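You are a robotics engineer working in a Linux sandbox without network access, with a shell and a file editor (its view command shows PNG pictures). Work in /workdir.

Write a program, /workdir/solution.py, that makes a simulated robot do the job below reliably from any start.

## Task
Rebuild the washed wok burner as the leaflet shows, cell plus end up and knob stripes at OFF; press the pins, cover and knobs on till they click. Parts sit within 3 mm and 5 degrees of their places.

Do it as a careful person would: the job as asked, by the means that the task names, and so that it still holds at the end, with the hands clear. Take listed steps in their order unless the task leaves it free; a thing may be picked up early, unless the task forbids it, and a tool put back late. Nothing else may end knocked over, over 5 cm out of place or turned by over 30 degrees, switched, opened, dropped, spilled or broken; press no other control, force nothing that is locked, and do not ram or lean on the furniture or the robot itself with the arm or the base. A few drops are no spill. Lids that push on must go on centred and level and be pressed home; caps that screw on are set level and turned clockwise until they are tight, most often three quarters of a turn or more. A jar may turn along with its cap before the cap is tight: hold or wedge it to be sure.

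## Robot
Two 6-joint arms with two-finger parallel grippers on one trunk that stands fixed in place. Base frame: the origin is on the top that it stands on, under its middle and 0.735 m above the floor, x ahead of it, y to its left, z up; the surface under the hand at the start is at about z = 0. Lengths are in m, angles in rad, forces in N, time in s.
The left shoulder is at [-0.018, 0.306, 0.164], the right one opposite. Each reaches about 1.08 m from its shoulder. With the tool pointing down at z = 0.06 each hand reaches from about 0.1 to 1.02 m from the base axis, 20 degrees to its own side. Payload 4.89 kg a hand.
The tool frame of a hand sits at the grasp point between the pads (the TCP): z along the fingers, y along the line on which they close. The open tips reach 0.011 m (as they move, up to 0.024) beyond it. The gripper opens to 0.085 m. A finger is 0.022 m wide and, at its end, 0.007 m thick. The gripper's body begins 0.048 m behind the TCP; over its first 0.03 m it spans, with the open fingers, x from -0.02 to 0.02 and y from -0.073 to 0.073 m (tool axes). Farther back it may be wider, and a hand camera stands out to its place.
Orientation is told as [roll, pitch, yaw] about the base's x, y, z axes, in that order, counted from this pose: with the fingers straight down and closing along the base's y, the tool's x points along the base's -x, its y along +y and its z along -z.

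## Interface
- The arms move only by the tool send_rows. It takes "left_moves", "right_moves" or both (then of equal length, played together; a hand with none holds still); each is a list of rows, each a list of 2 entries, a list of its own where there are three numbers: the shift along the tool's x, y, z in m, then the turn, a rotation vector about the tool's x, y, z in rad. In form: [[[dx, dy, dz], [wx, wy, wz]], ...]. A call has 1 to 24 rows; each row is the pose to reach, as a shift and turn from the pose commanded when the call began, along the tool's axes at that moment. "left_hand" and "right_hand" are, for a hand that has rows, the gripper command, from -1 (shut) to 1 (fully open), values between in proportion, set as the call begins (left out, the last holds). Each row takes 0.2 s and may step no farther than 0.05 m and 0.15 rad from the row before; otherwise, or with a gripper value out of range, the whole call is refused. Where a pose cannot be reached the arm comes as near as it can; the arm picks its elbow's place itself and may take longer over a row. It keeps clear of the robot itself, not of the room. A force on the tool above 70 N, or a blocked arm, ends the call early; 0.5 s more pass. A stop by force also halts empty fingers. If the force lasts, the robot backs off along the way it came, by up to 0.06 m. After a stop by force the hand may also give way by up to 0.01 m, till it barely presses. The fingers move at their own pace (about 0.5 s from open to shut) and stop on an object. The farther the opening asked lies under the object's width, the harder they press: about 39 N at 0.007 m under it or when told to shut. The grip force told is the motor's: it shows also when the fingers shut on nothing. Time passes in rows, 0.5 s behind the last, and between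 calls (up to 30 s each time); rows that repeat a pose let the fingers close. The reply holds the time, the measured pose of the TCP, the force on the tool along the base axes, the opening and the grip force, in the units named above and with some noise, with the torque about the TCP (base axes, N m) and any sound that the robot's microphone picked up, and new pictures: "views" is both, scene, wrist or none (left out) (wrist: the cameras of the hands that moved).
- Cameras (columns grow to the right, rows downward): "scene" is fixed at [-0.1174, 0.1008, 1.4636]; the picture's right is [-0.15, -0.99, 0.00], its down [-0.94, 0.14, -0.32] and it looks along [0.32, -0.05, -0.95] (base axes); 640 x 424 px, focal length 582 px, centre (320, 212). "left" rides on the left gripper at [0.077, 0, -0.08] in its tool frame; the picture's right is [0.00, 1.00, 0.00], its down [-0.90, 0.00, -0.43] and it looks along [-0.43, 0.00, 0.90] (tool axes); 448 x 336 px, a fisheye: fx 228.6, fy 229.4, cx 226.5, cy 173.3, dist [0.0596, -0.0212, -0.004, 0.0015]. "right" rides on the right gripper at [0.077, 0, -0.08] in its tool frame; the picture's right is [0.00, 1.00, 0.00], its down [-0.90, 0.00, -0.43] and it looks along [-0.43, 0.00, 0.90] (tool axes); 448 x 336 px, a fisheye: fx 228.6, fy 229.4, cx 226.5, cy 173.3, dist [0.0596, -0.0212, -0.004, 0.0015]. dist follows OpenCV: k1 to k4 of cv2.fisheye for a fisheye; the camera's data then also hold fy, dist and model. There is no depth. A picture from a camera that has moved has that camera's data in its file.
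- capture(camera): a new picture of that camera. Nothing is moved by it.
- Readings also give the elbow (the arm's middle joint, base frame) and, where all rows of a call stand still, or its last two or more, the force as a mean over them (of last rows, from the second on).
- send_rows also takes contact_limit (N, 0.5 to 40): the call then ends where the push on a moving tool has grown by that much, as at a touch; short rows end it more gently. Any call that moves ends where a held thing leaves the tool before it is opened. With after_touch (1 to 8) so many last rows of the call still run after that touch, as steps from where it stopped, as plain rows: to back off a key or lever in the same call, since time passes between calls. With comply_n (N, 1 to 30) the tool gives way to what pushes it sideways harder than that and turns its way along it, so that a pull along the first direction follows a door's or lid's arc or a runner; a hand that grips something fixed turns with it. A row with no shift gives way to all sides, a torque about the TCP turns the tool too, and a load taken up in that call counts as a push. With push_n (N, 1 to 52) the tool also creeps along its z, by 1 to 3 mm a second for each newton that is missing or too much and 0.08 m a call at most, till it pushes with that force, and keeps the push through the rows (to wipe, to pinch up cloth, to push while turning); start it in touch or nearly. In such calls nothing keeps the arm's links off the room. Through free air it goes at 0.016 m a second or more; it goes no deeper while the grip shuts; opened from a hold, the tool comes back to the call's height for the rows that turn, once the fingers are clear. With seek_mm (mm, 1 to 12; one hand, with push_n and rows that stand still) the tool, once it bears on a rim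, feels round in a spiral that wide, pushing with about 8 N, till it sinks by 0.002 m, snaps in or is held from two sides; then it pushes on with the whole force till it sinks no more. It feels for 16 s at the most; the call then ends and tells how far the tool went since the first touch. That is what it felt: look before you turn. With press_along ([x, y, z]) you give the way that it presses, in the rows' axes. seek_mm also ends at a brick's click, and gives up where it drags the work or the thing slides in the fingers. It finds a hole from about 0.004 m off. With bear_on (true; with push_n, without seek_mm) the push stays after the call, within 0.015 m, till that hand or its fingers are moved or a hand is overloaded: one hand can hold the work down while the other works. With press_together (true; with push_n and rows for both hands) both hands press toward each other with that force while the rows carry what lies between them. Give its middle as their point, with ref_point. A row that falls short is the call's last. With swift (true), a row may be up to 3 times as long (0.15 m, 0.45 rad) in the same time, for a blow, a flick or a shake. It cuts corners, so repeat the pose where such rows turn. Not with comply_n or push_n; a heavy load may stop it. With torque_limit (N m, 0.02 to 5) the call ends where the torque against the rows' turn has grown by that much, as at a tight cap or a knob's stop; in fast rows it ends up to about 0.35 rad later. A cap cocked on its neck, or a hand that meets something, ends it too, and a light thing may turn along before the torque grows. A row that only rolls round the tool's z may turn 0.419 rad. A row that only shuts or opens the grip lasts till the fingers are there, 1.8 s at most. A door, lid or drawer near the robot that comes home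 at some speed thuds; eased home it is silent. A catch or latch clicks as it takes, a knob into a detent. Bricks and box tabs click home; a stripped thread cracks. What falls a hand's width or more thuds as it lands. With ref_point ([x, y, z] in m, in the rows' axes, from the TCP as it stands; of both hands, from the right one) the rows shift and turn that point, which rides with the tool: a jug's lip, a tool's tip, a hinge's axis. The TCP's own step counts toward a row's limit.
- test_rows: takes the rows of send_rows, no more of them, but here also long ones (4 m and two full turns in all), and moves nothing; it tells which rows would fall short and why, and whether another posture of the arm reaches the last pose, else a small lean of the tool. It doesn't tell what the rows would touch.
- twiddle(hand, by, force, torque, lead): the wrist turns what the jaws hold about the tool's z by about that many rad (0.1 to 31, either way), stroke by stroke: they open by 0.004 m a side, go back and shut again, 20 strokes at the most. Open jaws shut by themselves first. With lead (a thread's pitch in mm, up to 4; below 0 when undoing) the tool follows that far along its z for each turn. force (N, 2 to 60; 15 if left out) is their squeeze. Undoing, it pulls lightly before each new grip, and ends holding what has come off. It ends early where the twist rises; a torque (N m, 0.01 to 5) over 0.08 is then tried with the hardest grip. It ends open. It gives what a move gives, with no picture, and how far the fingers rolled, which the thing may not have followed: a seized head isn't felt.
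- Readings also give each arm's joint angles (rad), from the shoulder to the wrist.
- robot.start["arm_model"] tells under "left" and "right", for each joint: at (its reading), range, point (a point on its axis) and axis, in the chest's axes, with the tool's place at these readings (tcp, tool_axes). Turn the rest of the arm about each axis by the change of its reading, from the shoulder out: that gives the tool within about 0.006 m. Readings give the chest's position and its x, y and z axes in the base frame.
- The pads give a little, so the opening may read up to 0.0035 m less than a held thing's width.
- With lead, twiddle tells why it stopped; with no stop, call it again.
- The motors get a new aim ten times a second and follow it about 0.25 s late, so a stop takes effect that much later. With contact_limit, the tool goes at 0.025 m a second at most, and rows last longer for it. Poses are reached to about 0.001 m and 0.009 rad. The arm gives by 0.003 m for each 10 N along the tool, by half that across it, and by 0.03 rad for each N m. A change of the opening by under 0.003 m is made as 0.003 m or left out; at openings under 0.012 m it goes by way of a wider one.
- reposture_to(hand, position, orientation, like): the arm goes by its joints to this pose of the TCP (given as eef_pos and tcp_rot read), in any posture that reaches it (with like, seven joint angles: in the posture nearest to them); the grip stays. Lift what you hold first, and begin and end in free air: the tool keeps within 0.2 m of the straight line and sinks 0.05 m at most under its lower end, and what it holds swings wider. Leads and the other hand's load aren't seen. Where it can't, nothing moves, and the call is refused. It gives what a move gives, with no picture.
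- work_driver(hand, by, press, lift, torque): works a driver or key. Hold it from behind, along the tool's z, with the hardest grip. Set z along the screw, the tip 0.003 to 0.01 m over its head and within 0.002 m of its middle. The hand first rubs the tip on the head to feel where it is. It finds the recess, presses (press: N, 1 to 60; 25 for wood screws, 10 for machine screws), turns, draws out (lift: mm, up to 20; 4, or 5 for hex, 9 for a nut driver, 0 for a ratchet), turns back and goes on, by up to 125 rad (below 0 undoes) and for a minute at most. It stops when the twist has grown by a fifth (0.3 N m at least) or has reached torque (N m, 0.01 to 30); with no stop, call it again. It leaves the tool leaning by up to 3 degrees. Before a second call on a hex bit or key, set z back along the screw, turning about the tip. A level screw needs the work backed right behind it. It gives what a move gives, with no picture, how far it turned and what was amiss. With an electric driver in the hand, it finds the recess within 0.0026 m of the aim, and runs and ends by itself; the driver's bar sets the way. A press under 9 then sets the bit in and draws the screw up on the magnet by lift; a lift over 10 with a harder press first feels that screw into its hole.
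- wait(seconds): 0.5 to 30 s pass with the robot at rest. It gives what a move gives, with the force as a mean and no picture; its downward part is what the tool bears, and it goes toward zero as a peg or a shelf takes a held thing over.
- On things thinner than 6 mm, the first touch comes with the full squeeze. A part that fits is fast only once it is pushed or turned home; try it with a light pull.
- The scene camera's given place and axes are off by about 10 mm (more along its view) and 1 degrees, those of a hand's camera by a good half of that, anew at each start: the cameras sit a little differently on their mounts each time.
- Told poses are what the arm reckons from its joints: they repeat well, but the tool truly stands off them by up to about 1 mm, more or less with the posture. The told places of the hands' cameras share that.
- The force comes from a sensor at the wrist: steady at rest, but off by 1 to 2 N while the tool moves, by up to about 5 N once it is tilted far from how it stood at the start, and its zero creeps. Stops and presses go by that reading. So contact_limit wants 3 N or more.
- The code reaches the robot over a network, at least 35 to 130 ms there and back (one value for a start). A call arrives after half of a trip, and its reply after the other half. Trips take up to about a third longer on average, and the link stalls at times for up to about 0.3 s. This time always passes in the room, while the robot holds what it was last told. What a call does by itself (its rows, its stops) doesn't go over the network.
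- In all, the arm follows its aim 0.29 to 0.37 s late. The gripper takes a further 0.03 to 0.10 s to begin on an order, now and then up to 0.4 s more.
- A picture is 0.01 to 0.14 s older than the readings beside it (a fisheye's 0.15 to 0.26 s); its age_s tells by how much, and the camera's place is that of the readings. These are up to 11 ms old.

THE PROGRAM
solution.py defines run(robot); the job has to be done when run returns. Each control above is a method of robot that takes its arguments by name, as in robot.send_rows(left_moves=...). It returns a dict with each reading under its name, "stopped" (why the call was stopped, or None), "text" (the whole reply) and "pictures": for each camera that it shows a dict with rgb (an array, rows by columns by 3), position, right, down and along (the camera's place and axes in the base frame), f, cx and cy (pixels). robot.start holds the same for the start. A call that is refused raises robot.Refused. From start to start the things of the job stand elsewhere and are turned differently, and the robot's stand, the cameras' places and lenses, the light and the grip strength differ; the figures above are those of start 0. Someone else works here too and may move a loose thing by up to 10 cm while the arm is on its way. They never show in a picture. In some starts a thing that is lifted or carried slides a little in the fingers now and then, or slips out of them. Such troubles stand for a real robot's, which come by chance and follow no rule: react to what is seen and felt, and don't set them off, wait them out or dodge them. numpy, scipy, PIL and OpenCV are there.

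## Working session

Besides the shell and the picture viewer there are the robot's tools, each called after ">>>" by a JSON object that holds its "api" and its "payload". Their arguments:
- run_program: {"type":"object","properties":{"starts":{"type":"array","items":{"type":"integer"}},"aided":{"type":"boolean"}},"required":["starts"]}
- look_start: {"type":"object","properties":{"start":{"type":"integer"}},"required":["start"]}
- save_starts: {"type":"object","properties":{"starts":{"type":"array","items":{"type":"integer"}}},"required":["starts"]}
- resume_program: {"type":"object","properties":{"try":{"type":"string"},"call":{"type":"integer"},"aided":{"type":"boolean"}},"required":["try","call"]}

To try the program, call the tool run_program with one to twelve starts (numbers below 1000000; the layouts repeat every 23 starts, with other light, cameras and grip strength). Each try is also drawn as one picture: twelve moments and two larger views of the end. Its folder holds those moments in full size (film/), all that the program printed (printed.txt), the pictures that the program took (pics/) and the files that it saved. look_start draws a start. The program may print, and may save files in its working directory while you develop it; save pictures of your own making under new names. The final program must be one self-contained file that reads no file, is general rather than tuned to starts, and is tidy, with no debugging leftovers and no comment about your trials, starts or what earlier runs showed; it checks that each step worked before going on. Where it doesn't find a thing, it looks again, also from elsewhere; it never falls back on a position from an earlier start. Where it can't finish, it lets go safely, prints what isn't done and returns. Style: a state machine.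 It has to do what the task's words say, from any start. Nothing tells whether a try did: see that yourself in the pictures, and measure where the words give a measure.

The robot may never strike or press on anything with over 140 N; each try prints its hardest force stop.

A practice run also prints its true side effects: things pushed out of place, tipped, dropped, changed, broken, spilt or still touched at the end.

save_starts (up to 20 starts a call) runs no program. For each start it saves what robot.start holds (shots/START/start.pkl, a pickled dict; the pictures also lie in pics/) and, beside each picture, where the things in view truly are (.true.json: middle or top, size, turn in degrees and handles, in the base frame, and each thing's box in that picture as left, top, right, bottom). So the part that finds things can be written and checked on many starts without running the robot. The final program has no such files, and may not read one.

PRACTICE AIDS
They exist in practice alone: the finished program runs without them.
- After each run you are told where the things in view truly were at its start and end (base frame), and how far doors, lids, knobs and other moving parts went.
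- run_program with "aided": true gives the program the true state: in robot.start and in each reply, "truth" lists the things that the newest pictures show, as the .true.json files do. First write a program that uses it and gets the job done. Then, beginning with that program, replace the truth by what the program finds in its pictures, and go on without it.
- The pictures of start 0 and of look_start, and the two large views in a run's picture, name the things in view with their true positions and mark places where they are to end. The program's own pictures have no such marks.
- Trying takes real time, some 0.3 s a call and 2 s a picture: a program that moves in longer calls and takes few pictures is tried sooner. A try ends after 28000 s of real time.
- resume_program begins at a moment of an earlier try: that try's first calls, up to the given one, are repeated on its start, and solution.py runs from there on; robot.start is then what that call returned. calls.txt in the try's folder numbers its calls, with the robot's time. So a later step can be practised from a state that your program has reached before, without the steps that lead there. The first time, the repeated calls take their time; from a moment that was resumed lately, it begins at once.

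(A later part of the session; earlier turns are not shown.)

```bash
cd /workdir; cat src/g_plan* src/h_worker*
```

```text
# ---------------------------------------------------------------- choosing where to look from

CAMERA = shift(0.077, 0, -0.08) @ turn(1, -0.445) @ turn(2, TURN / 4)


def seconds(a, b):
    """About how long the tool takes from one pose to another."""
    move, spin = between(a, b)
    return max(norm(move) / 0.2, norm(spin) / 0.65)


def viewpoint(target, yaw, lean, distance):
    """The tool pose that has the target in the clear part of the picture, above the fingers."""
    return shift(*target) @ turn(2, yaw) @ turn(1, -lean) @ DOWN @ shift(*-carry(CAMERA, [0, -0.15 * distance, distance]))


def in_sight(camera, points, hiders, robot_balls):
    """Which points a camera at this pose would show."""
    eye = camera[:3, 3]
    x, y, z = carry(inverse(camera), points).T
    seen = (np.abs(x) < 1.1 * z) & (np.abs(y) < 0.72 * z)
    rays, centres = points[seen] - eye, robot_balls[:, :3] - eye
    outside = norm(centres) > robot_balls[:, 3] + 0.01
    centres, radii = centres[outside], robot_balls[outside, 3] + 0.004
    along = unit(rays) @ centres.T
    blocked = (along > 0) & (along < norm(rays)[:, None]) & (norm(centres) ** 2 - along ** 2 < radii ** 2)
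    seen[seen] = ~blocked.any(1)
    if seen.any():
        seen[seen] = ~hiders.hide(points[seen], eye)
    return seen


class Curiosity:
    """How much a further picture would tell about some points, after the views so far."""

    def __init__(self, points, near, views, hiders, slope=0.0):
        self.points, self.near, self.hiders, self.slope = points, near, hiders, slope
        self.past = []
        for view in views:
            seen = view.sees(points)[1]
            if seen.any():
                seen[seen] = ~hiders.hide(points[seen], view.eye)
                self.past.append((self.clarity(view.eye) * seen, unit(view.eye - points)))

    def clarity(self, eye):
        sight = eye - self.points
        slope = np.arccos(unit(sight)[:, 2])
        return ramp(-norm(sight), -1.5 * self.near, -self.near) * ramp(slope, self.slope - 0.6, self.slope)

    def left(self, eye=None):
        """For each point, the share that is still unknown, as seen from an eye or from anywhere."""
        share = np.ones(len(self.points))
        for clarity, sight in self.past:
            alike = 0 if eye is None else ramp((unit(eye - self.points) * sight).sum(1), 0.6, 0.98)
            share *= 1 - clarity * (0.65 + 0.33 * alike)
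        return share

    def gain(self, camera, robot_balls):
        eye = camera[:3, 3]
        return (self.left(eye) * self.clarity(eye)) @ in_sight(camera, self.points, self.hiders, robot_balls)


# ---------------------------------------------------------------- choosing a grip

HOVER = 0.055
RELEASE = 0.008
PAD = 11
SPINS = [turn(2, k * TURN / 24) for k in range(24)]
LEANS = (0, 0.2, -0.2, 0.4, -0.4, 0.6, -0.6, 0.8, -0.8, 1.0, -1.0)


@dataclass
class Plan:
    cost: float
    hand: str
    hold: np.ndarray       # the tool's pose in the part's frame
    width: float           # between the pads when they hold the part
    opening: float
    goal: np.ndarray       # where the part is to be put
    to_seat: bool = True


def upright_holds(kind):
    """Ways to hold a part from above: cost, the tool's pose, the width held and the opening to come with.

    The pads' lowest corner lies near the foot of the band, and their tips cross the part's axis
    in their middle or toward one side.
    """
    low, high = kind.band
    centre = shift(kind.wall * MM, 0, 0) if kind.model is ARM else shift(0, kind.wall * MM, 0)
    for lean, lift, aside, spare, flip in itertools.product(
            LEANS, (0, 3, -3), (0, -5, 5), (22, 9), (0, TURN / 2) if kind.wall else (0,)):
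        slant = abs(math.sin(lean))
        foot = low + lift + (PAD + aside) * slant
        contact = min(high - foot, (PAD - aside) / (slant + 1e-9))
        if contact > 3.5 and (lean or not aside):
            hold = (centre @ shift(z=foot * MM) @ turn(2, flip) @ turn(1, lean) @ DOWN
                    @ shift(-aside * np.sign(lean) * MM, 0, -fingertip(kind.thickness * MM)))
            cost = 3 * abs(lean) + 0.2 * abs(lift) + 0.04 * (aside + 5) + 0.6 * (spare < 20) + 2 * ramp(-contact, -8, -3)
            yield cost, hold, kind.thickness * MM, (kind.thickness + spare) * MM


def pad_places():
    """Costs and poses of the pads' tips about a point that they are to pinch, in a frame whose z is up.

    Their lowest corner lies a little deeper than the point, and they cover it in their middle or toward one side.
    """
    for lean, (cost, depth), side in itertools.product(LEANS, ((0, 9), (1, 4.4), (4, 1.9)), (0, -1, 1)):
        sine, cosine = abs(math.sin(lean)) + 1e-9, math.cos(lean)
        behind, ahead = depth * sine / cosine, min(depth * cosine / sine, 2 * PAD * cosine)
        play = (behind + ahead) / 2 - 4
        if play > 2 or not side:
            aside = math.copysign(1, lean) * (PAD * cosine - (ahead - behind) / 2 + side * play)
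            yield cost + abs(side), shift(-aside * MM, 0, (PAD * sine - depth) * MM) @ turn(1, lean) @ DOWN


def free_holds(kind, pose):
    """Ways to hold a part in any pose, across one of its widths; told like the upright ones."""
    for middle, direction, width in kind.widths:
        for spin in SPINS[:12 if direction[0] and kind.model is not ARM else 1]:
            across = spin @ shift(*np.multiply(middle, MM)) @ tipped(np.eye(3)[1], unit(np.array(direction)))
            up = (pose @ across)[2, :3]
            for cost, tips in pad_places() if abs(up[1]) < 0.72 else ():
                hold = across @ turn(1, math.atan2(up[0], up[2])) @ tips @ shift(z=-fingertip(width * MM))
                if kind.model.bulk.gap(placed(hold, finger_balls((width + 3) * MM))) > 0:
                    for flip, (extra, spare) in itertools.product(SPINS[::12], ((0, 22), (0.6, 10), (4, 5))):
                        yield cost + extra + 3 * abs(up[1]), hold @ flip, width * MM, min((width + spare) * MM, OPEN)


def above(pose, height):
    """A tool pose drawn back as steeply upward as can be without going sideways to the pads."""
    return shift(*height * unit(UP - pose[2, 1] * pose[:3, 1])) @ pose


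def pinched(planned, reached):
    """The hold once the pads have shut: as reached, but with the part centred and square between them."""
    move, spin = between(planned, reached)
    return planned @ twist([move[0], 0, move[2], 0, spin[1], 0])


@functools.cache
def swept(width, opening):
    """The room that the fingers need to go between two openings."""
    return np.vstack([finger_balls(width), finger_balls(opening)])


def cheapest(plans):
    return min(filter(None, plans), key=lambda plan: plan.cost, default=None)


class Planner:
    """Finds a hand and a hold with which a part can be both taken and put.

    chance blurs the costs, so that a second try differs from the first.
    """

    def __init__(self, arms, scene, part, chance=0.0):
        self.arms, self.scene, self.part, self.chance = arms, scene, part, chance
        self.solids = scene.things(part)
        self.gauges = {hand: arms.gauge(hand, self.solids, scene.walls(), PARKED) for hand in HANDS}
        self.holds = sorted(upright_holds(part.kind), key=lambda entry: entry[0])

    def around(self, point):
        return Solids(self.solids).around(point[None], 0.22)

    def cost(self, hand, pose, nearby_solids, fingers):
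        """How awkward it is to come down to this tool pose; infinite if it can't be done."""
        if pose[2, 2] > -0.4 or nearby_solids.gap(placed(pose, fingers)) < 0.8 * MM:
            return math.inf
        joints = [joints_for(hand, above(pose, height)) for height in (0, HOVER, HOVER + 0.04)]
        gaps = [nearby_solids.gap(placed(above(pose, height), fingers)) for height in (0, 0.012, 0.03)]
        if min(gaps) < 0.8 * MM or any(q is None for q in joints):
            return math.inf
        gap, spare = np.min([self.gauges[hand](q, PALM_BALLS, fingers) for q in joints], 0)
        if gap < 0.005 or spare < 0.004:
            return math.inf
        q = joints[0]
        return (3 * ramp(-gaps[0], -0.006, 0) + 2 * ramp(-gaps[1], -0.012, 0) + 2 * ramp(-gap, -0.025, 0)
                + 2 * ramp(-spare, -0.03, 0) + 3 * ramp(-q[2], -0.9, -0.2) + 2 * ramp(abs(q[5]), 2.4, 3)
                + 3 * (1 + pose[2, 2]))

    def best(self, goal, to_seat=True):
        """The cheapest plan that takes the part straight to a goal, or None."""
        part, kind = self.part, self.part.kind
        spins = SPINS[:1] if kind.model is ARM else SPINS
        at_part, at_goal = self.around(part.middle), self.around(goal[:3, 3])
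        lowest, plan = math.inf, None
        for extra, hold, width, opening in self.holds:
            opened, released = swept(width, opening), swept(width, width + RELEASE)
            for hand in HANDS if extra < lowest - 2 else ():
                takes = np.array([self.cost(hand, part.pose @ spin @ hold, at_part, opened) for spin in spins])
                if extra + takes.min() >= lowest:
                    continue
                puts = np.array([self.cost(hand, goal @ spin @ hold, at_goal, released) for spin in spins])
                rolls = [[0 if q is None else q[5] for q in (joints_for(hand, pose @ spin @ hold) for spin in spins)]
                         for pose in (part.pose, goal)]
                total = extra + takes[:, None] + puts + 0.3 * np.abs(np.subtract.outer(*rolls))
                total += 0.3 * np.abs(rolls[0] - self.arms.joints(hand)[5])[:, None] + self.arms.parked(hand)
                total += self.chance * self.arms.random.random(total.shape)
                if to_seat and not kind.round:
                    total[~np.eye(len(spins), dtype=bool)] = math.inf
                take, put = np.unravel_index(total.argmin(), total.shape)
                if total[take, put] < lowest:
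                    lowest = total[take, put]
                    plan = Plan(lowest, hand, spins[take] @ hold, width, opening,
                                goal @ spins[put] @ inverse(spins[take]), to_seat)
        return plan

    def takes(self):
        """All the ways to take the part however it lies, as plans without a goal, the cheapest first."""
        part, plans, nearby_solids = self.part, [], self.around(self.part.middle)
        for (extra, hold, width, opening), hand in itertools.product(free_holds(part.kind, part.pose), HANDS):
            cost = extra + self.cost(hand, part.pose @ hold, nearby_solids, swept(width, opening))
            if cost < math.inf:
                plans.append(Plan(cost + self.chance * self.arms.random.random(), hand, hold, width, opening, None))
        return sorted(plans, key=lambda plan: plan.cost)

    def slant_cost(self, spot, nearby_solids):
        """How awkward it is to take a part that lies along the x of this spot from the side of its top."""
        pose, fingers = spot @ shift(z=0.035) @ turn(1, 0.85) @ DOWN, finger_balls(OPEN)
        return min(self.cost(hand, pose @ flip, nearby_solids, fingers) for hand in HANDS for flip in SPINS[::12])

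    def puts(self, takes, places, standing):
        """Plans that end the cheapest takes by standing the part at a place, or by laying it ready for that."""
        model, tries = self.part.kind.model, dict.fromkeys(HANDS, 0)
        spots = [(shift(*place) @ spin, self.around(place)) for place in places for spin in SPINS[::2]]
        extras = [0 if standing else self.slant_cost(*spot) for spot in spots]
        for take in takes:
            up = UP if standing else side_up(model, -take.hold[:3, 2])
            rest, fingers = resting(model, 0, up), swept(take.width, take.width + RELEASE)
            rest = turn(2, -math.atan2(rest[1, 2], rest[0, 2])) @ rest
            drop = max(MM - (carry(rest @ take.hold, fingers[:, :3])[:, 2] - fingers[:, 3]).min(), 0)
            if up @ take.hold[:3, 2] > -0.55 or drop > 7 * MM * (not standing) or tries[take.hand] > 12:
                continue
            tries[take.hand] += 1
            roll = joints_for(take.hand, self.part.pose @ take.hold)[5]
            for (spot, nearby_solids), extra in zip(spots, extras):
                goal = shift(z=drop) @ spot @ rest
                cost = take.cost + extra + self.cost(take.hand, goal @ take.hold, nearby_solids, fingers)
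                if cost < math.inf:
                    cost += 0.3 * abs(joints_for(take.hand, goal @ take.hold)[5] - roll) + 300 * drop
                    yield replace(take, cost=cost, goal=goal, to_seat=False)

    def by_stages(self):
        """A plan that brings the part to a free place on the table, where it can be gripped better."""
        model, places = self.part.kind.model, self.scene.free_places(self.part)
        plan = cheapest(self.best(shift(*place) @ resting(model, spin), False)
                        for place in places for spin in np.arange(0, TURN, TURN / 8 if model is ARM else TURN))
        if plan and tilt(self.part.pose) < 0.3:
            return plan
        takes = self.takes()
        return cheapest([plan, *self.puts(takes, places, True)]) or cheapest(self.puts(takes, places, False))


# ---------------------------------------------------------------- going about the table

class Worker:
    """Moves the hands among the things that are known, and looks for those that aren't."""

    def __init__(self, robot):
        self.robot, self.arms = robot, Arms(robot)
        self.scene = Scene(self.robot_balls())
        self.views, self.held = [], None

    def robot_balls(self, hand=None, q=None):
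        """The whole robot, with one arm at other joint angles if they are given."""
        arms = self.arms
        joints = {hand: q, OTHER[hand]: PARKED} if hand else {side: arms.joints(side) for side in HANDS}
        return np.vstack([TRUNK_BALLS] + [
            body_balls(side, joints[side], np.vstack([PALM_BALLS, finger_balls(arms.width(side))])) for side in HANDS])

    def snap(self, hand):
        reply = self.robot.capture(camera=hand)
        dump(self, hand, reply)  # dev
        self.views.append(View(reply['pictures'][hand], hand, self.scene.mounts, self.robot_balls()))
        return self.views[-1]

    def obstacles(self):
        """The known things, and room for those that may not have been seen."""
        scene = self.scene
        solids = scene.things(self.held) + [box((-2000, -2000, 0), (2000, 2000, 135 if scene.case is None else 62))]
        if scene.leaflet is None:
            solids.append(box((scene.far / MM - 130, -2000, 0), (2000, 2000, 280)))
        return solids

    def gauge(self, hand, width=0):
        """The gaps of an arm with its load, and its fingers as they are and at another opening."""
        arms = self.arms
        tool_balls = np.vstack([arms.tool_balls(hand), finger_balls(width or arms.width(hand))])
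        gaps = arms.gauge(hand, self.obstacles(), self.scene.walls(), arms.joints(OTHER[hand]))
        return lambda q: gaps(q, tool_balls)

    def raised(self, hand, pose, gaps):
        """The pose raised till the tool clears the things, or as far as the arm safely goes."""
        least = None
        for _ in range(20):
            q, higher = (joints_for(hand, shift(z=height) @ pose) for height in (0, 0.01))
            if q is None or higher is None or gaps(q)[0] > TRAVEL_GAP:
                break
            least = min(gaps(q)[1] - 0.004, 0) if least is None else least
            if gaps(higher)[1] < least:
                break
            pose = shift(z=0.01) @ pose
        return pose

    def path(self, hand, pose, width=None):
        arms, gaps = self.arms, self.gauge(hand, width)
        leave, arrive = (joints_for(hand, self.raised(hand, end, gaps)) for end in (arms.pose(hand), pose))
        if arrive is None:
            return None
        route = arms.route(hand, arms.joints(hand) if leave is None else leave, arrive, gaps)
        return route and [arms.joints(hand), *route, joints_for(hand, pose)]

    def travel(self, hand, pose, width=None, rest=2):
        """Takes a hand to a pose, over the things and with the other arm out of the way."""
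        self.park(OTHER[hand])
        self.go(hand, self.path(hand, pose, width), width=width, rest=rest)

    def go(self, hand, path, **options):
        """Follows a path; where the arm meets something, it goes back the way it came."""
        if not path:
            raise Trouble(f'the {hand} arm finds no clear way')
        stopped = self.arms.follow(hand, path, **options)
        if stopped and 'left the tool' not in stopped:
            here, steps = self.arms.joints(hand), spread(path, 0.02)
            self.arms.follow(hand, [here] + steps[np.argmin(norm(steps - here))::-1][:25])
        if stopped:
            raise Trouble(f'the {hand} arm was stopped on its way: {stopped}')

    def park(self, hand):
        if not self.arms.parked(hand):
            path = self.path(hand, tool_pose(hand, PARKED))
            if not path and not self.arms.parked(OTHER[hand]):
                self.go(OTHER[hand], self.path(OTHER[hand], tool_pose(OTHER[hand], PARKED)), rest=0)
                path = self.path(hand, tool_pose(hand, PARKED))
            self.go(hand, path, rest=0)

    def look(self, points, near, hands=HANDS, slope=0.0, yaws=(0, TURN), least=0.0):
        """Takes the picture that tells most about the points for the time that it costs."""
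        arms, random = self.arms, self.arms.random
        curiosity = Curiosity(points, near, self.views, Solids(self.scene.things(self.held)), slope)
        unknown = curiosity.left() ** 3 + 1e-9
        gauges = {hand: arms.gauge(hand, self.obstacles(), self.scene.walls(), PARKED) for hand in hands}
        tool_balls = np.vstack([PALM_BALLS, finger_balls(OPEN)])
        options = []
        for _ in range(1500):
            hand, target = random.choice(hands), points[random.choice(len(points), p=unknown / unknown.sum())]
            pose = viewpoint(target, random.uniform(*yaws), random.uniform(slope / 2 - 0.15, slope + 0.35),
                             near * random.uniform(0.75, 1.1))
            q = joints_for(hand, pose)
            if q is not None and np.all(np.array(gauges[hand](q, tool_balls)) > (0.012, 0.005)):
                gain = curiosity.gain(pose @ CAMERA, self.robot_balls(hand, q))
                time = 5 + seconds(arms.pose(hand), pose) + np.abs(q - arms.joints(hand))[5] + 5 * arms.parked(hand)
                options.append((gain / time * (gain > least), hand, pose))
                if len(options) == 70:
                    break
        for worth, hand, pose in sorted(options, key=lambda option: -option[0])[:3]:
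            if worth > 0:
                self.park(OTHER[hand])
                path = self.path(hand, pose, OPEN)
                if path:
                    self.go(hand, path, width=OPEN)
                    trace('look', hand, pose[:3, 3].round(2), round(worth, 2), round(curiosity.left().sum(), 1))  # dev
                    return self.snap(hand)
        return None

    def table_points(self, area):
        """Points just over the table, the mat and the deck where a part could be."""
        points = flat_grid(*(np.arange(low + 0.015, high, 0.03) for low, high in self.scene.within(area)))
        points = self.scene.grounded(points.reshape(-1, 3)) + 0.02 * UP
        return points[Solids(self.scene.fixtures()).distance(points) > 0]

    def calibrate(self, hand, hints):
        """Looks at the case from several sides until it and the camera's mount are known."""
        scene = self.scene
        for attempt in range(12):
            rings = [scene.case] if scene.case is not None else hints + scene.burner_spots(self.views)
            centre, reach = (rings[attempt // 6 % len(rings)], 0.14) if rings and attempt % 6 < 4 else (shift(0.35), 0.3)
            yaw = 1.1 * (attempt % 3 - 1)
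            self.look(carry(centre, nearby(reach, reach / 3) + 0.105 * UP), 0.32, (hand,), yaws=(yaw - 0.25, yaw + 0.25))
            if attempt >= 2 and (scene.find_case if scene.case is None else scene.calibrate)(hand, self.views):
                return
        raise Trouble('the case was not found')

    def sweep(self, hand):
        """Looks over the half of the table that is on this hand's side."""
        scene = self.scene
        for _ in range(12):
            scene.find_walls(self.views)
            middle = scene.case[1, 3]
            side = (middle, scene.left) if hand == 'left' else (scene.right, middle)
            if not self.look(self.table_points((scene.area[0], side)), 0.33, (hand,), slope=0.3, least=22):
                return

    def examine(self, points, count, least):
        """Takes close, slanting pictures of the points while they still tell enough."""
        for _ in range(count):
            if not self.look(points, 0.21, slope=0.55, least=least):
                return
```

```bash
cd /workdir; cat src/d_parts* src/c_models*; cat dev/hooks.py
```

```text
# ---------------------------------------------------------------- the things of the job (mm)
# The case's frame stands on the table under the brass post, with x from the knobs to the burner.

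DECK = 70.5
SOCKETS = ((-19, 58.6), (-19, -58.6))
SPINDLES = ((-157, -15), (-157, -92))
WELL = (-152, 98)
SLOTS = [turn(2, k * TURN / 5) for k in range(5)]
RACK = [(0, 48 * k) for k in range(-2, 3)]
HOLDERS = ((-86, 100), (-86, 50))
STANDS = ((-176, 100), (-176, 28))


def case_model():
    corners = [(125, 135, DECK), (-195, 135, DECK), (-195, -135, DECK), (125, -135, DECK)]
    edges = [straight(a, b, UP, unit(np.cross(np.subtract(b, a), UP)))
             for a, b in zip(corners, corners[1:] + corners[:1])]
    edges += [turned([(119, DECK), (118, DECK), (118, 100), (108, 100), (108, 99)]),
              turned([(13, DECK), (12, DECK), (12, 98.5), (0, 98.5)]),
              turned([(22, DECK), (20.8, DECK), (20.8, 71.4), (17.2, 71.4), (17.2, 71)], *WELL)]
    solids = [box((-195, -135, 0), (125, 135, DECK)), tube(108, 118, DECK, 100), tube(0, 12, DECK, 98.5)]
    for place in SOCKETS:
        edges.append(turned([(9, DECK), (7.5, DECK), (7.5, 82), (3.6, 82), (3.6, 81.9)], *place))
        solids.append(tube(0, 7.5, DECK, 82, *place))
    for place in SPINDLES:
        edges.append(turned([(13, DECK), (12, DECK), (12, 78), (3.9, 78), (3.9, 95.4), (0, 95.4)], *place))
        solids += [tube(0, 12, DECK, 78, *place), tube(0, 3.9, DECK, 95.4, *place)]
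    for slot, side in itertools.product(SLOTS, (-1, 1)):
        y, inward = 3.5 * side, (0, -side, 0)
        edges.append(edges_moved(slot, np.vstack([
            straight((109, y, 100), (117, y, 100), UP, inward, 2),
            straight((108, y, 91), (108, y, 99), (-1, 0, 0), inward, 2),
            straight((118, y, 91), (118, y, 99), (1, 0, 0), inward, 2)])))
    return Model(edges, solids)


def mat_model():
    board, rails = ((-214, -135, 0), (66, 135, 8)), (1.5, 30.5)
    edges = [block(*board)] + [block((x - 4, -114, 8), (x + 4, 114, 22)) for x in rails]
    edges += [turned([(9, 8), (8.4, 8), (8.4, 22), (3.4, 22), (3.4, 21.9)], *place) for place in HOLDERS]
    ends = np.reshape([-114, *(y + side for _, y in RACK for side in (-3.5, 3.5)), 114], (-1, 2))
    solids = [box(*board)] + [box((x - 4, low, 8), (x + 4, high, 22)) for x in rails for low, high in ends]
    solids += [tube(0, 8.4, 8, 22, *place) for place in HOLDERS]
    return Model(edges, solids + [tube(0, 20, 8, 15, *place) for place in STANDS])


def leaflet_model():
    corners = [(0, 205, 5), (0, -205, 5), (150, -205, 265), (150, 205, 265)]
    front = unit(np.array([-260.0, 0, 150]))
    edges = [straight(a, b, front, -front) for a, b in zip(corners, corners[1:] + corners[:1])]
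    return Model(edges, moved(turn(1, math.pi / 6), [box((-2, -215, -20), (120, 215, 310))]))


CASE, MAT, LEAFLET = case_model(), mat_model(), leaflet_model()
PIN = Model([turned([(0, 0), (2.5, 0), (2.5, 11), (5.8, 11), (5.8, 32.5), (4, 37), (1.2, 37), (1.2, 42.7), (0, 43)])],
            [tube(0, 2.4, 0, 11), tube(0, 5.8, 11, 32.5), tube(0, 4, 32.5, 37), tube(0, 1.1, 37, 42.7)])
PAN = Model([turned([(72.3, 0), (106, 0), (106, 3), (76.4, 3), (76.4, 20), (72.3, 20), (72.3, 0), (73, 0)])],
            [tube(72.3, 106, 0, 3), tube(72.3, 76.4, 0, 20)])
HEAD = Model([turned([(13, 0), (49.8, 0), (49.8, 22), (34.5, 22), (34.5, 25), (31, 25), (31, 22), (17.3, 22),
                      (17.3, 44), (13, 44), (13, 0), (14, 0)])],
             [tube(13, 49.8, 0, 22), tube(31, 34.5, 22, 25), tube(13, 17.3, 22, 44)])
RING = Model([turned([(36.2, 0), (51.8, 0), (51.8, 16), (36.2, 16), (36.2, 0), (37, 0)])], [tube(36.2, 51.8, 0, 16)])
BURNER = Model([turned([(0, 0), (12, 0), (12, 8), (19.9, 8), (19.9, 18.8), (14, 21), (0, 22)])],
               [tube(0, 12, 0, 8), tube(0, 19.9, 8, 19), tube(0, 13, 19, 21)])
ARM = Model([slab([(-35.6, 45.6), (-16.3, 37.6), (-8.2, 11.3), (13.8, 11.3), (13.8, 24), (24.8, 24), (24.8, 11.3),
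                   (36, 11.3), (36, 64), (25, 68.2), (-35.6, 52)], -3, 3)],
            [box((-8, -3, 11.3), (13.8, 3, 24)), box((24.8, -3, 11.3), (36, 3, 64)), box((-12, -3, 24), (36, 3, 58)),
             box((-35.6, -3, 45.6), (-12, 3, 52)), box((12, -3, 58), (34, 3, 64.5))])
CELL = Model([turned([(0, 0), (16.4, 0), (16.4, 58.7), (15.6, 59.5), (4.6, 59.5), (4.6, 61), (0, 61)]),
              turned([(16.4, 42.5), (16.4, 42.6), (16.3, 42.6)])], [tube(0, 16.2, 0, 59.5)])
COVER = Model([turned([(0, 0), (21.3, 0), (21.3, 18.3), (15, 20.2), (0, 21)])], [tube(0, 21.3, 0, 18.5)])
BEZEL = Model([turned([(12.7, 0), (23.8, 0), (23.8, 9), (12.7, 9), (12.7, 0), (13, 0)])], [tube(12.7, 23.8, 0, 9)])
STRIPE = Model([straight((2, y, 24.4), (16.5, y, 24.4), UP, UP, 0.7) for y in (-1.75, 1.75)], [tube(0, 17, 0, 24)])
KNOB = Model([turned([(0, 0), (18.8, 0), (18.8, 22), (17, 24.2), (0, 24.2)]), STRIPE.edges],
             [tube(0, 18.7, 0, 22), tube(0, 17, 22, 24)])


def seats(places, height):
    return [shift(x * MM, y * MM, height * MM) for x, y in places]


def round_widths(diameter, height, length):
    """A round part can be pinched across at some height, or from end to end."""
    return ((0, 0, height), (1, 0, 0), diameter), ((0, 0, length / 2), (0, 0, 1), length)


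@dataclass(eq=False)
class Kind:
    """What the program knows of one kind of part; lengths in mm."""
    name: str
    model: Model
    colour: str           # what it looks like in the slice at the height below
    level: float
    seats: list           # where it belongs, in the case's frame
    entry: float          # how far it goes in from the first place where it can catch
    thickness: float      # between the pads
    band: tuple           # from which height to which the pads may hold it
    wall: float = 0       # how far from its axis the pads hold it
    round: bool = True
    least: float = 0.57   # the share of its outline that must show for it to count as found
    painted: float = 99   # how far up its colour reaches
    widths: tuple = ()    # where else it can be pinched: about which point, in which direction, how wide
    press: float = 0      # the push in N that clicks it home
    proud: float = 2.5    # how high over its seat it may come to rest when it is in
    homes: tuple = ()     # where the mat has a place for it, in the mat's frame


MIDDLE = [(0, 0)]
PIN_WIDTHS = round_widths(12, 23, 42.5)
ARM_WIDTHS = (((0.2, 0, 48.8), (1, 0, 0), 71.6), ((11, 0, 22), (1, 0, 0), 50), ((25, 0, 39.7), (0, 0, 1), 56.5),
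              ((28.5, 0, 39.2), (-0.258, 0, 0.966), 57.5), ((13.9, 0, 37.6), (0.64, 0, 0.77), 68.3),
              ((20, 0, 55), (0, 1, 0), 6), ((25, 0, 32), (0, 1, 0), 6), ((-5, 0, 46), (0, 1, 0), 6))
KINDS = [
    Kind('drip pan', PAN, 'blue', 2, seats(MIDDLE, 70), 30, 4.6, (5, 20), wall=74.3),
    Kind('white spark pin', PIN, 'white', 22, seats(SOCKETS[:1], 71.5), 10.5, 12, (21, 33),
         least=0.47, widths=PIN_WIDTHS, press=25, proud=8.6),
    Kind('copper flame sensor', PIN, 'copper', 22, seats(SOCKETS[1:], 71.5), 10.5, 12, (21, 33),
         least=0.52, widths=PIN_WIDTHS, press=25, proud=8.6),
    Kind('burner head', HEAD, None, 22, seats(MIDDLE, 70), 28.5, 35, (28, 44)),
    Kind('flame ring', RING, 'brass', 16, seats(MIDDLE, 92), 4, 17, (5, 16), wall=43.3),
    Kind('centre burner', BURNER, 'brass', 18.8, seats(MIDDLE, 106), 8, 40, (9, 19),
         widths=round_widths(40, 13.5, 22)),
    Kind('support arm', ARM, 'dark', 38, [slot @ shift(94.2 * MM, 0, 62.4 * MM) for slot in SLOTS], 26.5, 6, (42, 64),
         wall=17, round=False, widths=ARM_WIDTHS, homes=seats(RACK, 0)),
    Kind('cell', CELL, 'red', 14, seats([WELL], 28), 43.5, 33, (48, 59),
         painted=42, widths=round_widths(33, 33, 61)),
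    Kind('cell cover', COVER, 'dark', 18.3, seats([WELL], 75.5), 14, 43, (7, 18),
         widths=round_widths(43, 9, 21), press=25, proud=4.5),
    Kind('bezel', BEZEL, None, 9, seats(SPINDLES, DECK), 8, 48, (1.5, 9),
         widths=round_widths(48, 4.5, 9), homes=seats(STANDS, 15)),
    Kind('knob', KNOB, 'dark', 22, seats(SPINDLES, 79), 16.5, 38, (8, 24),
         round=False, widths=round_widths(38, 12, 24), press=25, proud=4.5)]


# ---------------------------------------------------------------- edge models (sizes in mm)
# An edge sample is five vectors: its place, its direction, the normals of its two faces and,
# in the fifth, whether it shows when both faces are turned to the eye.

def edge_samples(points, tangents, first, second, sharp):
    vectors = np.broadcast_arrays(np.asarray(points) * MM, tangents, first, second, float(sharp))
    return np.stack(vectors, -2).reshape(-1, 5, 3)


def straight(a, b, first, second, step=4):
    a, b = np.array(a, float), np.array(b, float)
    count = int(np.clip(norm(b - a) / step, 2, 24))
    points = a + (b - a) * ((np.arange(count) + 0.5) / count)[:, None]
    return edge_samples(points, unit(b - a), np.array(first), np.array(second), True)


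def turned(profile, x=0, y=0):
    """Edges of a round body; the (radius, height) profile runs with the material on its left."""
    profile = np.array(profile, float)
    steps = np.diff(profile, axis=0)
    normals = unit(steps[:, ::-1] * [1, -1])

    def around(pairs, angles):
        radius, height = np.reshape(pairs, (-1, 2)).T[:, :, None]
        return np.stack(np.broadcast_arrays(radius * np.cos(angles), radius * np.sin(angles), height), -1)

    edges = []
    for corner, first, second in zip(profile[1:], normals, normals[1:]):
        angles = np.linspace(0, TURN, int(np.clip(corner[0] * 2, 10, 90)), endpoint=False)
        edges.append(edge_samples(around(corner, angles) + [x, y, 0], around((1, 0), angles + TURN / 4),
                                  around(first, angles), around(second, angles), first @ second < 0.8))
    angles = np.linspace(0, TURN, 48, endpoint=False)
    for corner, step, normal in zip(profile, steps, normals):
        if normal[0] > 0.3:
            count = math.ceil(norm(step) / 3.5)
            points = corner + step * ((np.arange(count) + 0.5) / count)[:, None]
            edges.append(edge_samples(around(points, angles) + [x, y, 0], around(unit(step), angles),
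                                      around(normal, angles - TURN / 96),
                                      around(normal, angles + TURN / 96), False))
    return np.vstack(edges)


def slab(outline, near, far):
    """Edges of a plate between two values of y; its (x, z) outline runs anticlockwise."""
    corners = np.insert(np.array(outline, float), 1, 0, axis=1)
    following = np.roll(corners, -1, 0)
    normals = unit((following - corners)[:, ::-1] * [1, 0, -1])
    across = np.array([0.0, 1.0, 0.0])
    edges = []
    for a, b, normal, before in zip(corners, following, normals, np.roll(normals, 1, 0)):
        edges += [straight(a + across * near, b + across * near, normal, -across),
                  straight(a + across * far, b + across * far, normal, across),
                  straight(a + across * near, a + across * far, normal, before)]
    return np.vstack(edges)


def block(low, high):
    (x0, y0, z0), (x1, y1, z1) = low, high
    return slab([(x0, z0), (x1, z0), (x1, z1), (x0, z1)], y0, y1)


def edges_moved(pose, edges):
    result = edges.copy()
    result[:, :4] = edges[:, :4] @ pose[:3, :3].T
    result[:, 0] += pose[:3, 3]
    return result


def spaced(points, count):
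    """So many of the points, as far from each other as may be."""
    chosen = [norm(points - points.mean(0)).argmax()]
    while len(chosen) < count:
        chosen.append(norm(points[:, None] - points[chosen]).min(1).argmax())
    return points[chosen]


class Model:
    """The shape of a thing: edges to match in pictures, solids to keep clear of, and balls inside it."""

    def __init__(self, edges, solids):
        self.edges, self.solids = np.vstack(edges), solids
        self.bulk = Solids(solids)
        low, high = self.edges[:, 0].min(0), self.edges[:, 0].max(0)
        self.middle, self.size = (low + high) / 2, norm(high - low) / 2
        self.corners = spaced(self.edges[:, 0], 24)

    def filling(self):
        points = self.middle + np.random.default_rng(0).uniform(-0.5, 0.5, (3000, 3)) * np.ptp(self.edges[:, 0], axis=0)
        depth = -self.bulk.distance(points)
        return spaced(np.column_stack([points, depth])[depth > 0.45 * depth.max()], 24)

    def outline(self, eye):
        """The edges seen from an eye given in the thing's frame, and which of them are contours."""
        sight = eye - self.edges[:, 0]
        first, second = ((self.edges[:, face] * sight).sum(1) > 0 for face in (2, 3))
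        shown = np.flatnonzero((first != second) | (first & (self.edges[:, 4, 0] > 0)))
        shown = shown[~self.bulk.hide(self.edges[shown, 0], eye)]
        return self.edges[shown, 0], self.edges[shown, 1], (first != second)[shown]


# ---- development hooks
import pickle, time, re
np.set_printoptions(suppress=True, linewidth=200, precision=4)
SNAPS = []
LOG = open('trace.txt', 'w')
_print = print
def print(*a, **k):
    _print(*a, file=LOG, flush=True)
    if str(a[0]).startswith(('Not', 'All', 'Trouble')): _print(' '.join(map(str, a))[:150])
STATE = ['']
def trace(*a):
    if a[0] == '--': STATE[0] = a[1]
    if a[0] == 'coarse done': STATE[0] = 'close'
    print('   ', *[round(float(x), 4) if isinstance(x, (float, np.floating)) else x for x in a], flush=True)
def dump(w, hand, reply):
    SNAPS.append(dict(hand=hand, pic={**reply['pictures'][hand], 'rgb': cv2.imencode('.png', reply['pictures'][hand]['rgb'])[1]}, pose=w.arms.pose(hand), t=w.arms.reply['t'],
                      q={k: w.arms.joints(k) for k in HANDS}, w={k: w.arms.width(k) for k in HANDS}, notes=[], truth=reply.get('truth'), state=STATE[0], mounts=dict(w.scene.mounts),
                      case=w.scene.case, mat=w.scene.mat, leaflet=w.scene.leaflet, walls=(w.scene.right, w.scene.left, w.scene.far),
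                      parts=[(p.pose, p.seat) for p in w.scene.parts], held=getattr(w, 'held', None) and w.scene.parts.index(w.held)))
    print(f'    [snap {len(SNAPS) - 1} {hand}]')
def found_trace(scene, kind, score, pose, ok):
    if ok or score > 0.42: trace(kind.name, round(score, 2), (carry(pose, kind.model.middle) / MM).round(), round(tilt(pose), 2), 'TAKEN' if ok else '')
def note(w, model, pose):
    SNAPS[-1]['notes'].append((next(k for k, v in globals().items() if v is model and k.isupper()), pose))
def extras(reply):
    t = reply['text']; s = str(reply['stopped'])
    if 'force on the tool changed' in s: s = 'TOUCH'
    return s + ' | ' + ' '.join(l for l in t.split('\n') if not re.match(r'\s*(left_|right_|chest|t:|head pan|truth|.* joints allow|.*force on the tool changed)', l))[:300]
def report(w, what):
    a, h = w.arms, w.plan.hand
    trace(what, ((a.pose(h) - w.target)[:3, 3] / MM).round(2), a.force(h), a.width(h), extras(a.reply))
def after_survey(w):
    s = w.scene
    print('case', s.case[:3, 3], heading(s.case), 'walls', s.right, s.left, s.far, 'cpu', time.process_time())
    for p in s.parts: print('  ', p.kind.name, None if p.pose is None else ((p.middle / MM).round(1), round(tilt(p.pose), 2)))
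    if 'STOP_AFTER_SURVEY' in globals(): raise SystemExit
_run = run
def run(robot):
    try:
        _run(robot)
    except SystemExit:
        pass
    finally:
        print('cpu', time.process_time())
        pickle.dump(SNAPS, open('shots.pkl', 'wb'))
```

```bash
cd /workdir; sed -n 276,390p src/f_scene*; cat dev/x_carry.py; cat dev/lib.py | head -90; cat dev/show.py
```

```text
    if model is PIN:
        body = flank(model, pose, 5.8, (16, 22, 28), views, hiders)
        return 0.3 * ((tint(body, 'copper') > 0.3) != (kind.colour == 'copper'))
    return 0


def held_pose(model, expected, views, down):
    """A held part's pose in the tool's frame, and the views that still show it so.

    Since the older views it may have slid down the pads.
    """
    sag = 0.05 if model in (PAN, RING) else 0.01
    slack, newest = [2 * MM, 0.7 * MM, 0.5 * MM, sag, 0.015, 0.01], views[-1:]
    if model is KNOB:
        expected = stripe_aligned(expected, newest)
    pose = fit(model, expected, views, slack, None, (4, 3, 2, 1.5))
    slid = best_shift(model, pose, newest, np.outer(np.arange(3, 13, 0.5) * MM, down))[1]
    slid = fit(model, slid, newest, slack, None, (3, 2, 1.5))
    trace('held', round(match(model, pose, newest), 2), round(match(model, slid, newest), 2), ((slid - pose)[:3, 3] / MM).round(1))  # dev
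    if match(model, slid, newest) > max(match(model, pose, newest) + 0.15, 0.4):
        pose, views = slid, newest
    return (stripe_aligned(pose, newest) if model is KNOB else pose), views


def astray(kind, pose, seat):
    """How far a part is off its seat, as a share of the 3 mm and 5 degrees that are allowed."""
    error = inverse(seat) @ pose
    angle = tilt(error) if kind.round else norm(between(seat, pose)[1])
    return max(norm(carry(error, kind.model.middle) - kind.model.middle) / 0.003, angle / math.radians(5))


@dataclass(eq=False)
class Part:
    kind: Kind
    pose: np.ndarray = None      # None while it isn't known to lie anywhere
    seat: np.ndarray = None      # in the case's frame, once it sits there
    last: np.ndarray = None      # the point at which it went missing
    troubles: int = 0            # how often there was no way to grip it

    @property
    def middle(self):
        return carry(self.pose, self.kind.model.middle)

    def rank(self):
        """Among like parts: first a missing one or one astray on the case, last the troublesome and the fallen."""
        return () if self.pose is None else (self.troubles, self.middle[2] < DECK * MM, round(tilt(self.pose), 1))


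class Scene:
    """What is known of the table and the things on it."""

    def __init__(self, robot_balls):
        self.mounts = {hand: np.eye(4) for hand in HANDS}
        self.case = self.mat = self.leaflet = None
        self.parts = [Part(kind) for kind in KINDS for _ in kind.seats]
        low = (robot_balls[:, :3] - robot_balls[:, 3:]).min(0)
        high = (robot_balls[:, :3] + robot_balls[:, 3:]).max(0)
        self.far = max(high[0], 0.7)
        self.right, self.left = min(low[1], -BASE[1] - 0.1), max(high[1], BASE[1] + 0.1)

    @property
    def area(self):
        return (-0.05, self.far - 0.02), (self.right + 0.02, self.left - 0.02)

    def within(self, area):
        return np.clip(area, *np.transpose(self.area)[:, :, None])

    def loose(self):
        return [part for part in self.parts if part.seat is None]

    def forget(self, parts):
        for part in parts:
            if part.pose is not None:
                part.pose, part.last = None, part.middle

    def store(self):
        """The point about which most of the loose parts stand."""
        return self.case[:3, 3] if self.mat is None else carry(self.mat, MAT.middle)

    def things(self, *without):
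        """The solids of all that has been found."""
        known = [(CASE, self.case), (MAT, self.mat), (LEAFLET, self.leaflet)]
        known += [(part.kind.model, part.pose) for part in self.parts if part not in without]
        return GROUND + [solid for model, pose in known if pose is not None for solid in moved(pose, model.solids)]

    def on_case(self, case):
        """The solids of the seated parts, for a case at this pose."""
        return GROUND + [solid for part in self.parts if part.seat is not None
                         for solid in moved(case @ part.seat, part.kind.model.solids)]

    def fixtures(self):
        return self.things(*self.parts)

    def walls(self):
        return [box((-2000, -3000, 0), (2000, self.right / MM, 2000)),
                box((-2000, self.left / MM, 0), (2000, 3000, 2000)),
                box((self.far / MM, -2000, 0), (3000, 2000, 2000))]

    def find_walls(self, views):
        """The table's edges, where the bright top meets the darker walls."""
        def edge(places, others, across):
            points = flat_grid(places, others) if across == 0 else flat_grid(others, places).swapaxes(0, 1)
            total, counts = 0, 10
            for view in views:
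                pixels, seen = view.sees(points)
                level = np.log(sample(view.image, pixels).mean(-1) + 0.05)
                seen = seen[:, :-4] & seen[:, 4:]
                total += (np.clip(level[:, :-4] - level[:, 4:], -0.3, 0.3) * seen).sum(0)
                counts += seen.sum(0)
            score = total / counts
            return places[score.argmax() + 2] if score.max() > 0.13 else None

        along = np.arange(0, 0.6, 0.02)
        found = (edge(np.arange(-0.45, -1.2, -0.002), along, 1), edge(np.arange(0.45, 1.2, 0.002), along, 1),
                 edge(np.arange(0.6, 1.0, 0.002), np.arange(-0.5, 0, 0.02), 0))
# opens the fingers at a random point of the carry, to practise finding and righting fallen parts
DROPPED = {}; JOB = []
_send = Arms.send
def send(self, hand, poses, width=None, **options):
    j = JOB[0]
    if time.process_time() > CPU: print('Not done: cpu limit'); raise SystemExit
    if STATE[0] == 'bring' and j.held and len(poses) > 6 and hand == j.plan.hand:
        name = j.part.kind.name; key = next((k for k in DROP if k in name), None); me = id(j.part)
        if key and DROP[key] > 0 and me not in DROPPED:
            DROP[key] -= 1; DROPPED[me] = 1; k = int(np.random.default_rng(int(self.reply['t'] * 10)).integers(1, len(poses) - 2))
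            stopped = _send(self, hand, poses[:k], width, **options)
            if stopped: return stopped
            _send(self, hand, poses[k:k + 2], min(OPEN, j.plan.width + 0.02))
            print('Trouble made: dropped', name, k, 'of', len(poses), (poses[k][:3, 3] / MM).round()); j.all_setbacks -= 1
            return 'the held thing left the tool'
    return _send(self, hand, poses, width, **options)
Arms.send = send
_init = Job.__init__
def init(self, robot):
    global DROP
    _init(self, robot); JOB.append(self); p = np.array(robot.start['left_eef_pos'])
    DROP = dict(GROUPS[int(p[0] * 10000 + 0.5) % len(GROUPS)]); print('drops', DROP)
Job.__init__ = init
_choose = Job.choose
def choose(self):
    if self.surveyed and STOP and not any(v > 0 for v in DROP.values()) and all(p.seat is not None for p in self.scene.parts if id(p) in DROPPED):
        print('All drops made good'); raise SystemExit
    return _choose(self)
Job.choose = choose
import pickle, glob, time, sys, os, json
for _f in sorted(glob.glob('/workdir/src/[a-y]_*.py')): exec(compile(open(_f).read(), _f, 'exec'))
def rot_of(rpy):
    T=np.eye(4); T[:3,:3]=Rotation.from_euler('xyz', rpy).as_matrix(); return T@DOWN
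def all_balls(q, w):
    return np.vstack([body_balls(h, q[h], np.vstack([PALM_BALLS, finger_balls(w[h])])) for h in HANDS]+[TRUNK_BALLS])
def load_views(run, mounts=None):
    mounts = mounts or {h: np.eye(4) for h in HANDS}; out=[]
    if os.path.exists(f'/workdir/runs/{run}/shots.pkl'):
        for s in pickle.load(open(f'/workdir/runs/{run}/shots.pkl','rb')):
            if s['pic']['rgb'].ndim<3: s['pic']['rgb']=cv2.imdecode(s['pic']['rgb'],1)
            v=View(s['pic'], s['hand'], mounts, all_balls(s['q'], s['w'])); v.raw=s['pic']['rgb']; v.info=s; out.append(v)
    else:
        for f in sorted(glob.glob(f'/workdir/runs/{run}/shot_*.pkl')):
            s=pickle.load(open(f,'rb')); T=shift(*s['pose'][0]); T[:3,:3]=s['pose'][1]
            q=joints_for(s['hand'],T); tb=np.vstack([PALM_BALLS, finger_balls(0.085)])
            B=placed(T,tb)
            v=View(s['pic'], s['hand'], mounts, B); v.raw=s['pic']['rgb']; v.info=s; out.append(v)
    return out, mounts
def draw(view, things, sc=2, mask=False, crop=None, hiders=None, gam=0.75):
    im=cv2.resize(np.ascontiguousarray(view.raw[:,:,::-1]),None,fx=sc,fy=sc,interpolation=cv2.INTER_CUBIC)
    im=(255*(im/255.)**gam).astype(np.uint8)
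    if mask:
        m=cv2.resize((view.robot_depth()<5).astype(np.uint8),im.shape[1::-1],interpolation=cv2.INTER_NEAREST)
        cv2.drawContours(im,cv2.findContours(m,cv2.RETR_LIST,cv2.CHAIN_APPROX_NONE)[0],-1,(0,0,255),1)
    for model,pose in things:
        _,px,_,_,c=view.outline(model,pose,hiders)
        for (u,v),k in zip((px+.5)*sc-.5,c): cv2.circle(im,(int(round(u*4)),int(round(v*4))),3 if sc<4 else 5,(0,255,0) if k else (255,0,255),-1,cv2.LINE_AA,2)
    if crop is not None:
        c=(view.project(np.array(crop[0]))+.5)*sc; im=cv2.getRectSubPix(im,(crop[1],crop[1]),(float(c[0]),float(c[1])))
    return cv2.rotate(im,cv2.ROTATE_180)
def sheet(ims, cols, out='/workdir/pics/a.png'):
    ims=list(ims)
    while len(ims)%cols: ims.append(np.zeros_like(ims[0]))
    cv2.imwrite(out,np.vstack([np.hstack(ims[i:i+cols]) for i in range(0,len(ims),cols)]))
def fit_shape(build, prm, free, pose, views, slack, hiders=None, rounds=(3,2,2,1.5,1.5)):
    prm=dict(prm)
    for reach in rounds:
        m=build(prm); pose=fit(m,pose,views,slack,hiders,(reach,))
        D=[]
        for k in free:
            p2=dict(prm); p2[k]+=1e-4; e=build(p2).edges
            D.append((e[:,0]-m.edges[:,0])/1e-4 if e.shape==m.edges.shape else (m.edges[:,0]-build({**prm,k:prm[k]-1e-4}).edges[:,0])/1e-4)
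        from scipy.spatial import cKDTree
        tree=cKDTree(m.edges[:,0]); A=[];b=[];w=[]
        for v in views:
            P,px,n,sl,c=v.outline(m,pose,hiders)
            if len(P)<6: continue
            idx=tree.query(carry(inverse(pose),P))[1]; miss,st=v.nearest_edges(px,n,reach); pull=np.einsum('nij,nj->ni',sl,n)
            A.append(np.column_stack([(pull*(d[idx]@pose[:3,:3].T)).sum(1) for d in D]+[pull[:,0]*MM,pull[:,1]*MM])); b.append(miss); w.append(ramp(st,.005,.05))
        A=np.vstack(A);b=np.hstack(b);w=np.hstack(w);x=np.zeros(A.shape[1])
        for wd in (.6,.4,.3):
            t=w/(1+((b-A@x)/(wd*reach))**2); H=A.T*t@A+np.eye(len(x))*.3; x=np.linalg.solve(H,A.T@(t*b))
        for k,d in zip(free,x): prm[k]+=d
    sd=np.sqrt(np.diag(np.linalg.inv(H)))*.4
    print({k:f'{prm[k]:.2f}±{s:.2f}' for k,s in zip(free,sd)}, (pose[:3,3]/MM).round(1), 'tilt',round(tilt(pose),3),'match',round(match(build(prm),pose,views,hiders),2))
    return prm,pose
"""show.py RUN first last [scale] [crop-size]: snaps with their noted models"""
exec(open('/workdir/dev/lib.py').read())
run=sys.argv[1]; idx=[int(a) for a in sys.argv[2].split(',')] if ',' in sys.argv[2] else range(*map(int,sys.argv[2].split(':')))
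sc=int(sys.argv[3]) if len(sys.argv)>3 else 1; size=int(sys.argv[4]) if len(sys.argv)>4 else None
at=np.array(eval(sys.argv[5])) if len(sys.argv)>5 else None
mounts={h:np.eye(4) for h in HANDS}; SS=pickle.load(open(f'/workdir/runs/{run}/shots.pkl','rb')); ims=[]
for i in idx:
    s=SS[i]; s['pic']['rgb']=cv2.imdecode(s['pic']['rgb'],1); v=View(s['pic'],s['hand'],dict(s['mounts']),all_balls(s['q'],s['w'])); v.raw=s['pic']['rgb']
    th=[(globals()[n],p) for n,p in s['notes']]
    c=at if at is not None else (carry(th[0][1],th[0][0].middle) if th else s['pose'][:3,3])
    im=draw(v,th if os.environ.get('NOTES','1')=='1' else [],sc,crop=(c,size) if size else None); cv2.putText(im,f"{i} {s['state']}",(4,14),0,0.5,(0,255,255),1); ims.append(im)
sheet(ims,min(len(ims),max(1,1400//ims[0].shape[1])))
```

```bash
cd /workdir; grep -n "Trouble\|DROP\|drop\|Next\|seated support" runs/018_start119/trace.txt | cut -c1-170
```

```text
1:drops {'arm': 2, 'centre': 1}
135:    Next: drip pan
167:    Next: white spark pin
201:    Next: copper flame sensor
235:    Next: burner head
267:    Next: flame ring
299:    Next: centre burner
314:Trouble made: dropped centre burner 2 of 12 [ 344. -372.  148.]
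315:Trouble with the centre burner: the right arm was stopped on its way: the held thing left the tool
319:    Next: centre burner
344:    Next: centre burner
376:    Next: support arm
386:Trouble with the support arm: the hand was stopped: stopped in row 5 (right hand): the held thing left the tool; the commanded pose is now the measured one
390:    Next: support arm
406:    Next: support arm
421:Trouble made: dropped support arm 4 of 11 [ 478. -260.  198.]
422:Trouble with the support arm: the right arm was stopped on its way: the held thing left the tool
426:    Next: support arm
434:    seated support arm [0.13, 0.11, 0.13, 0.21] [-2.4 -3.6 22.6] [-8.1  4.5 -1. ] 7.4
443:    Next: support arm
458:Trouble with the support arm: the right arm was stopped on its way: stopped in row 12 (right hand): the held thing left the tool; the commanded pose is now the measur
462:    Next: support arm
470:    seated support arm [0.08, -0.01, -0.08, 0.05] [-0.9  0.1 -0.1] [ 0. -0. -0.] 0.32
496:    Next: support arm
511:Trouble made: dropped support arm 12 of 15 [ 497. -141.  192.]
512:Trouble with the support arm: the right arm was stopped on its way: the held thing left the tool
516:    Next: support arm
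524:    seated support arm [0.14, 0.03, -0.0, 0.01] [-1.1  0.5  0.1] [ 0.   0.1 -0.1] 0.39
540:    Next: support arm
550:Trouble with the support arm: the fingers did not close on it
553:    Next: support arm
561:    seated support arm [0.13, 0.15, 0.13, 0.11] [-7.4 16.7 -4.1] [12.1  7.1 -1.5] 3.41
599:    seated support arm [0.17, 0.09, 0.13, 0.07] [-1.   0.1 -0. ] [ 0. -0.  0.] 0.34
615:    Next: support arm
636:    Next: support arm
666:    seated support arm [0.67, 0.55, 0.42, 0.28] [ 0.1 -0.1  0. ] [ 0. -0.  0.] 0.05
668:    Next: support arm
683:Trouble with the support arm: the right arm was stopped on its way: stopped in row 9 (right hand): the held thing left the tool; the commanded pose is now the measure
687:    Next: support arm
695:    seated support arm [0.2, 0.09, 0.1, 0.03] [-1.3  0.7 -0.1] [-0.  -0.  -0.1] 0.5
734:    Next: support arm
764:    seated support arm [0.54, 0.44, 0.44, 0.35] [0.1 0.1 0. ] [-0. -0.  0.] 0.05
766:    Next: support arm
787:    Next: support arm
808:    Next: support arm
830:    Next: support arm
860:    seated support arm [0.74, 0.66, 0.44, 0.21] [-0.4 -0.3 -0. ] [ 0.  -0.   0.1] 0.17
862:    Next: support arm
883:    Next: support arm
913:    seated support arm [0.7, 0.62, 0.51, 0.37] [-0.2  0.4  0. ] [-0. -0.  0.] 0.16
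915:All drops made good
```

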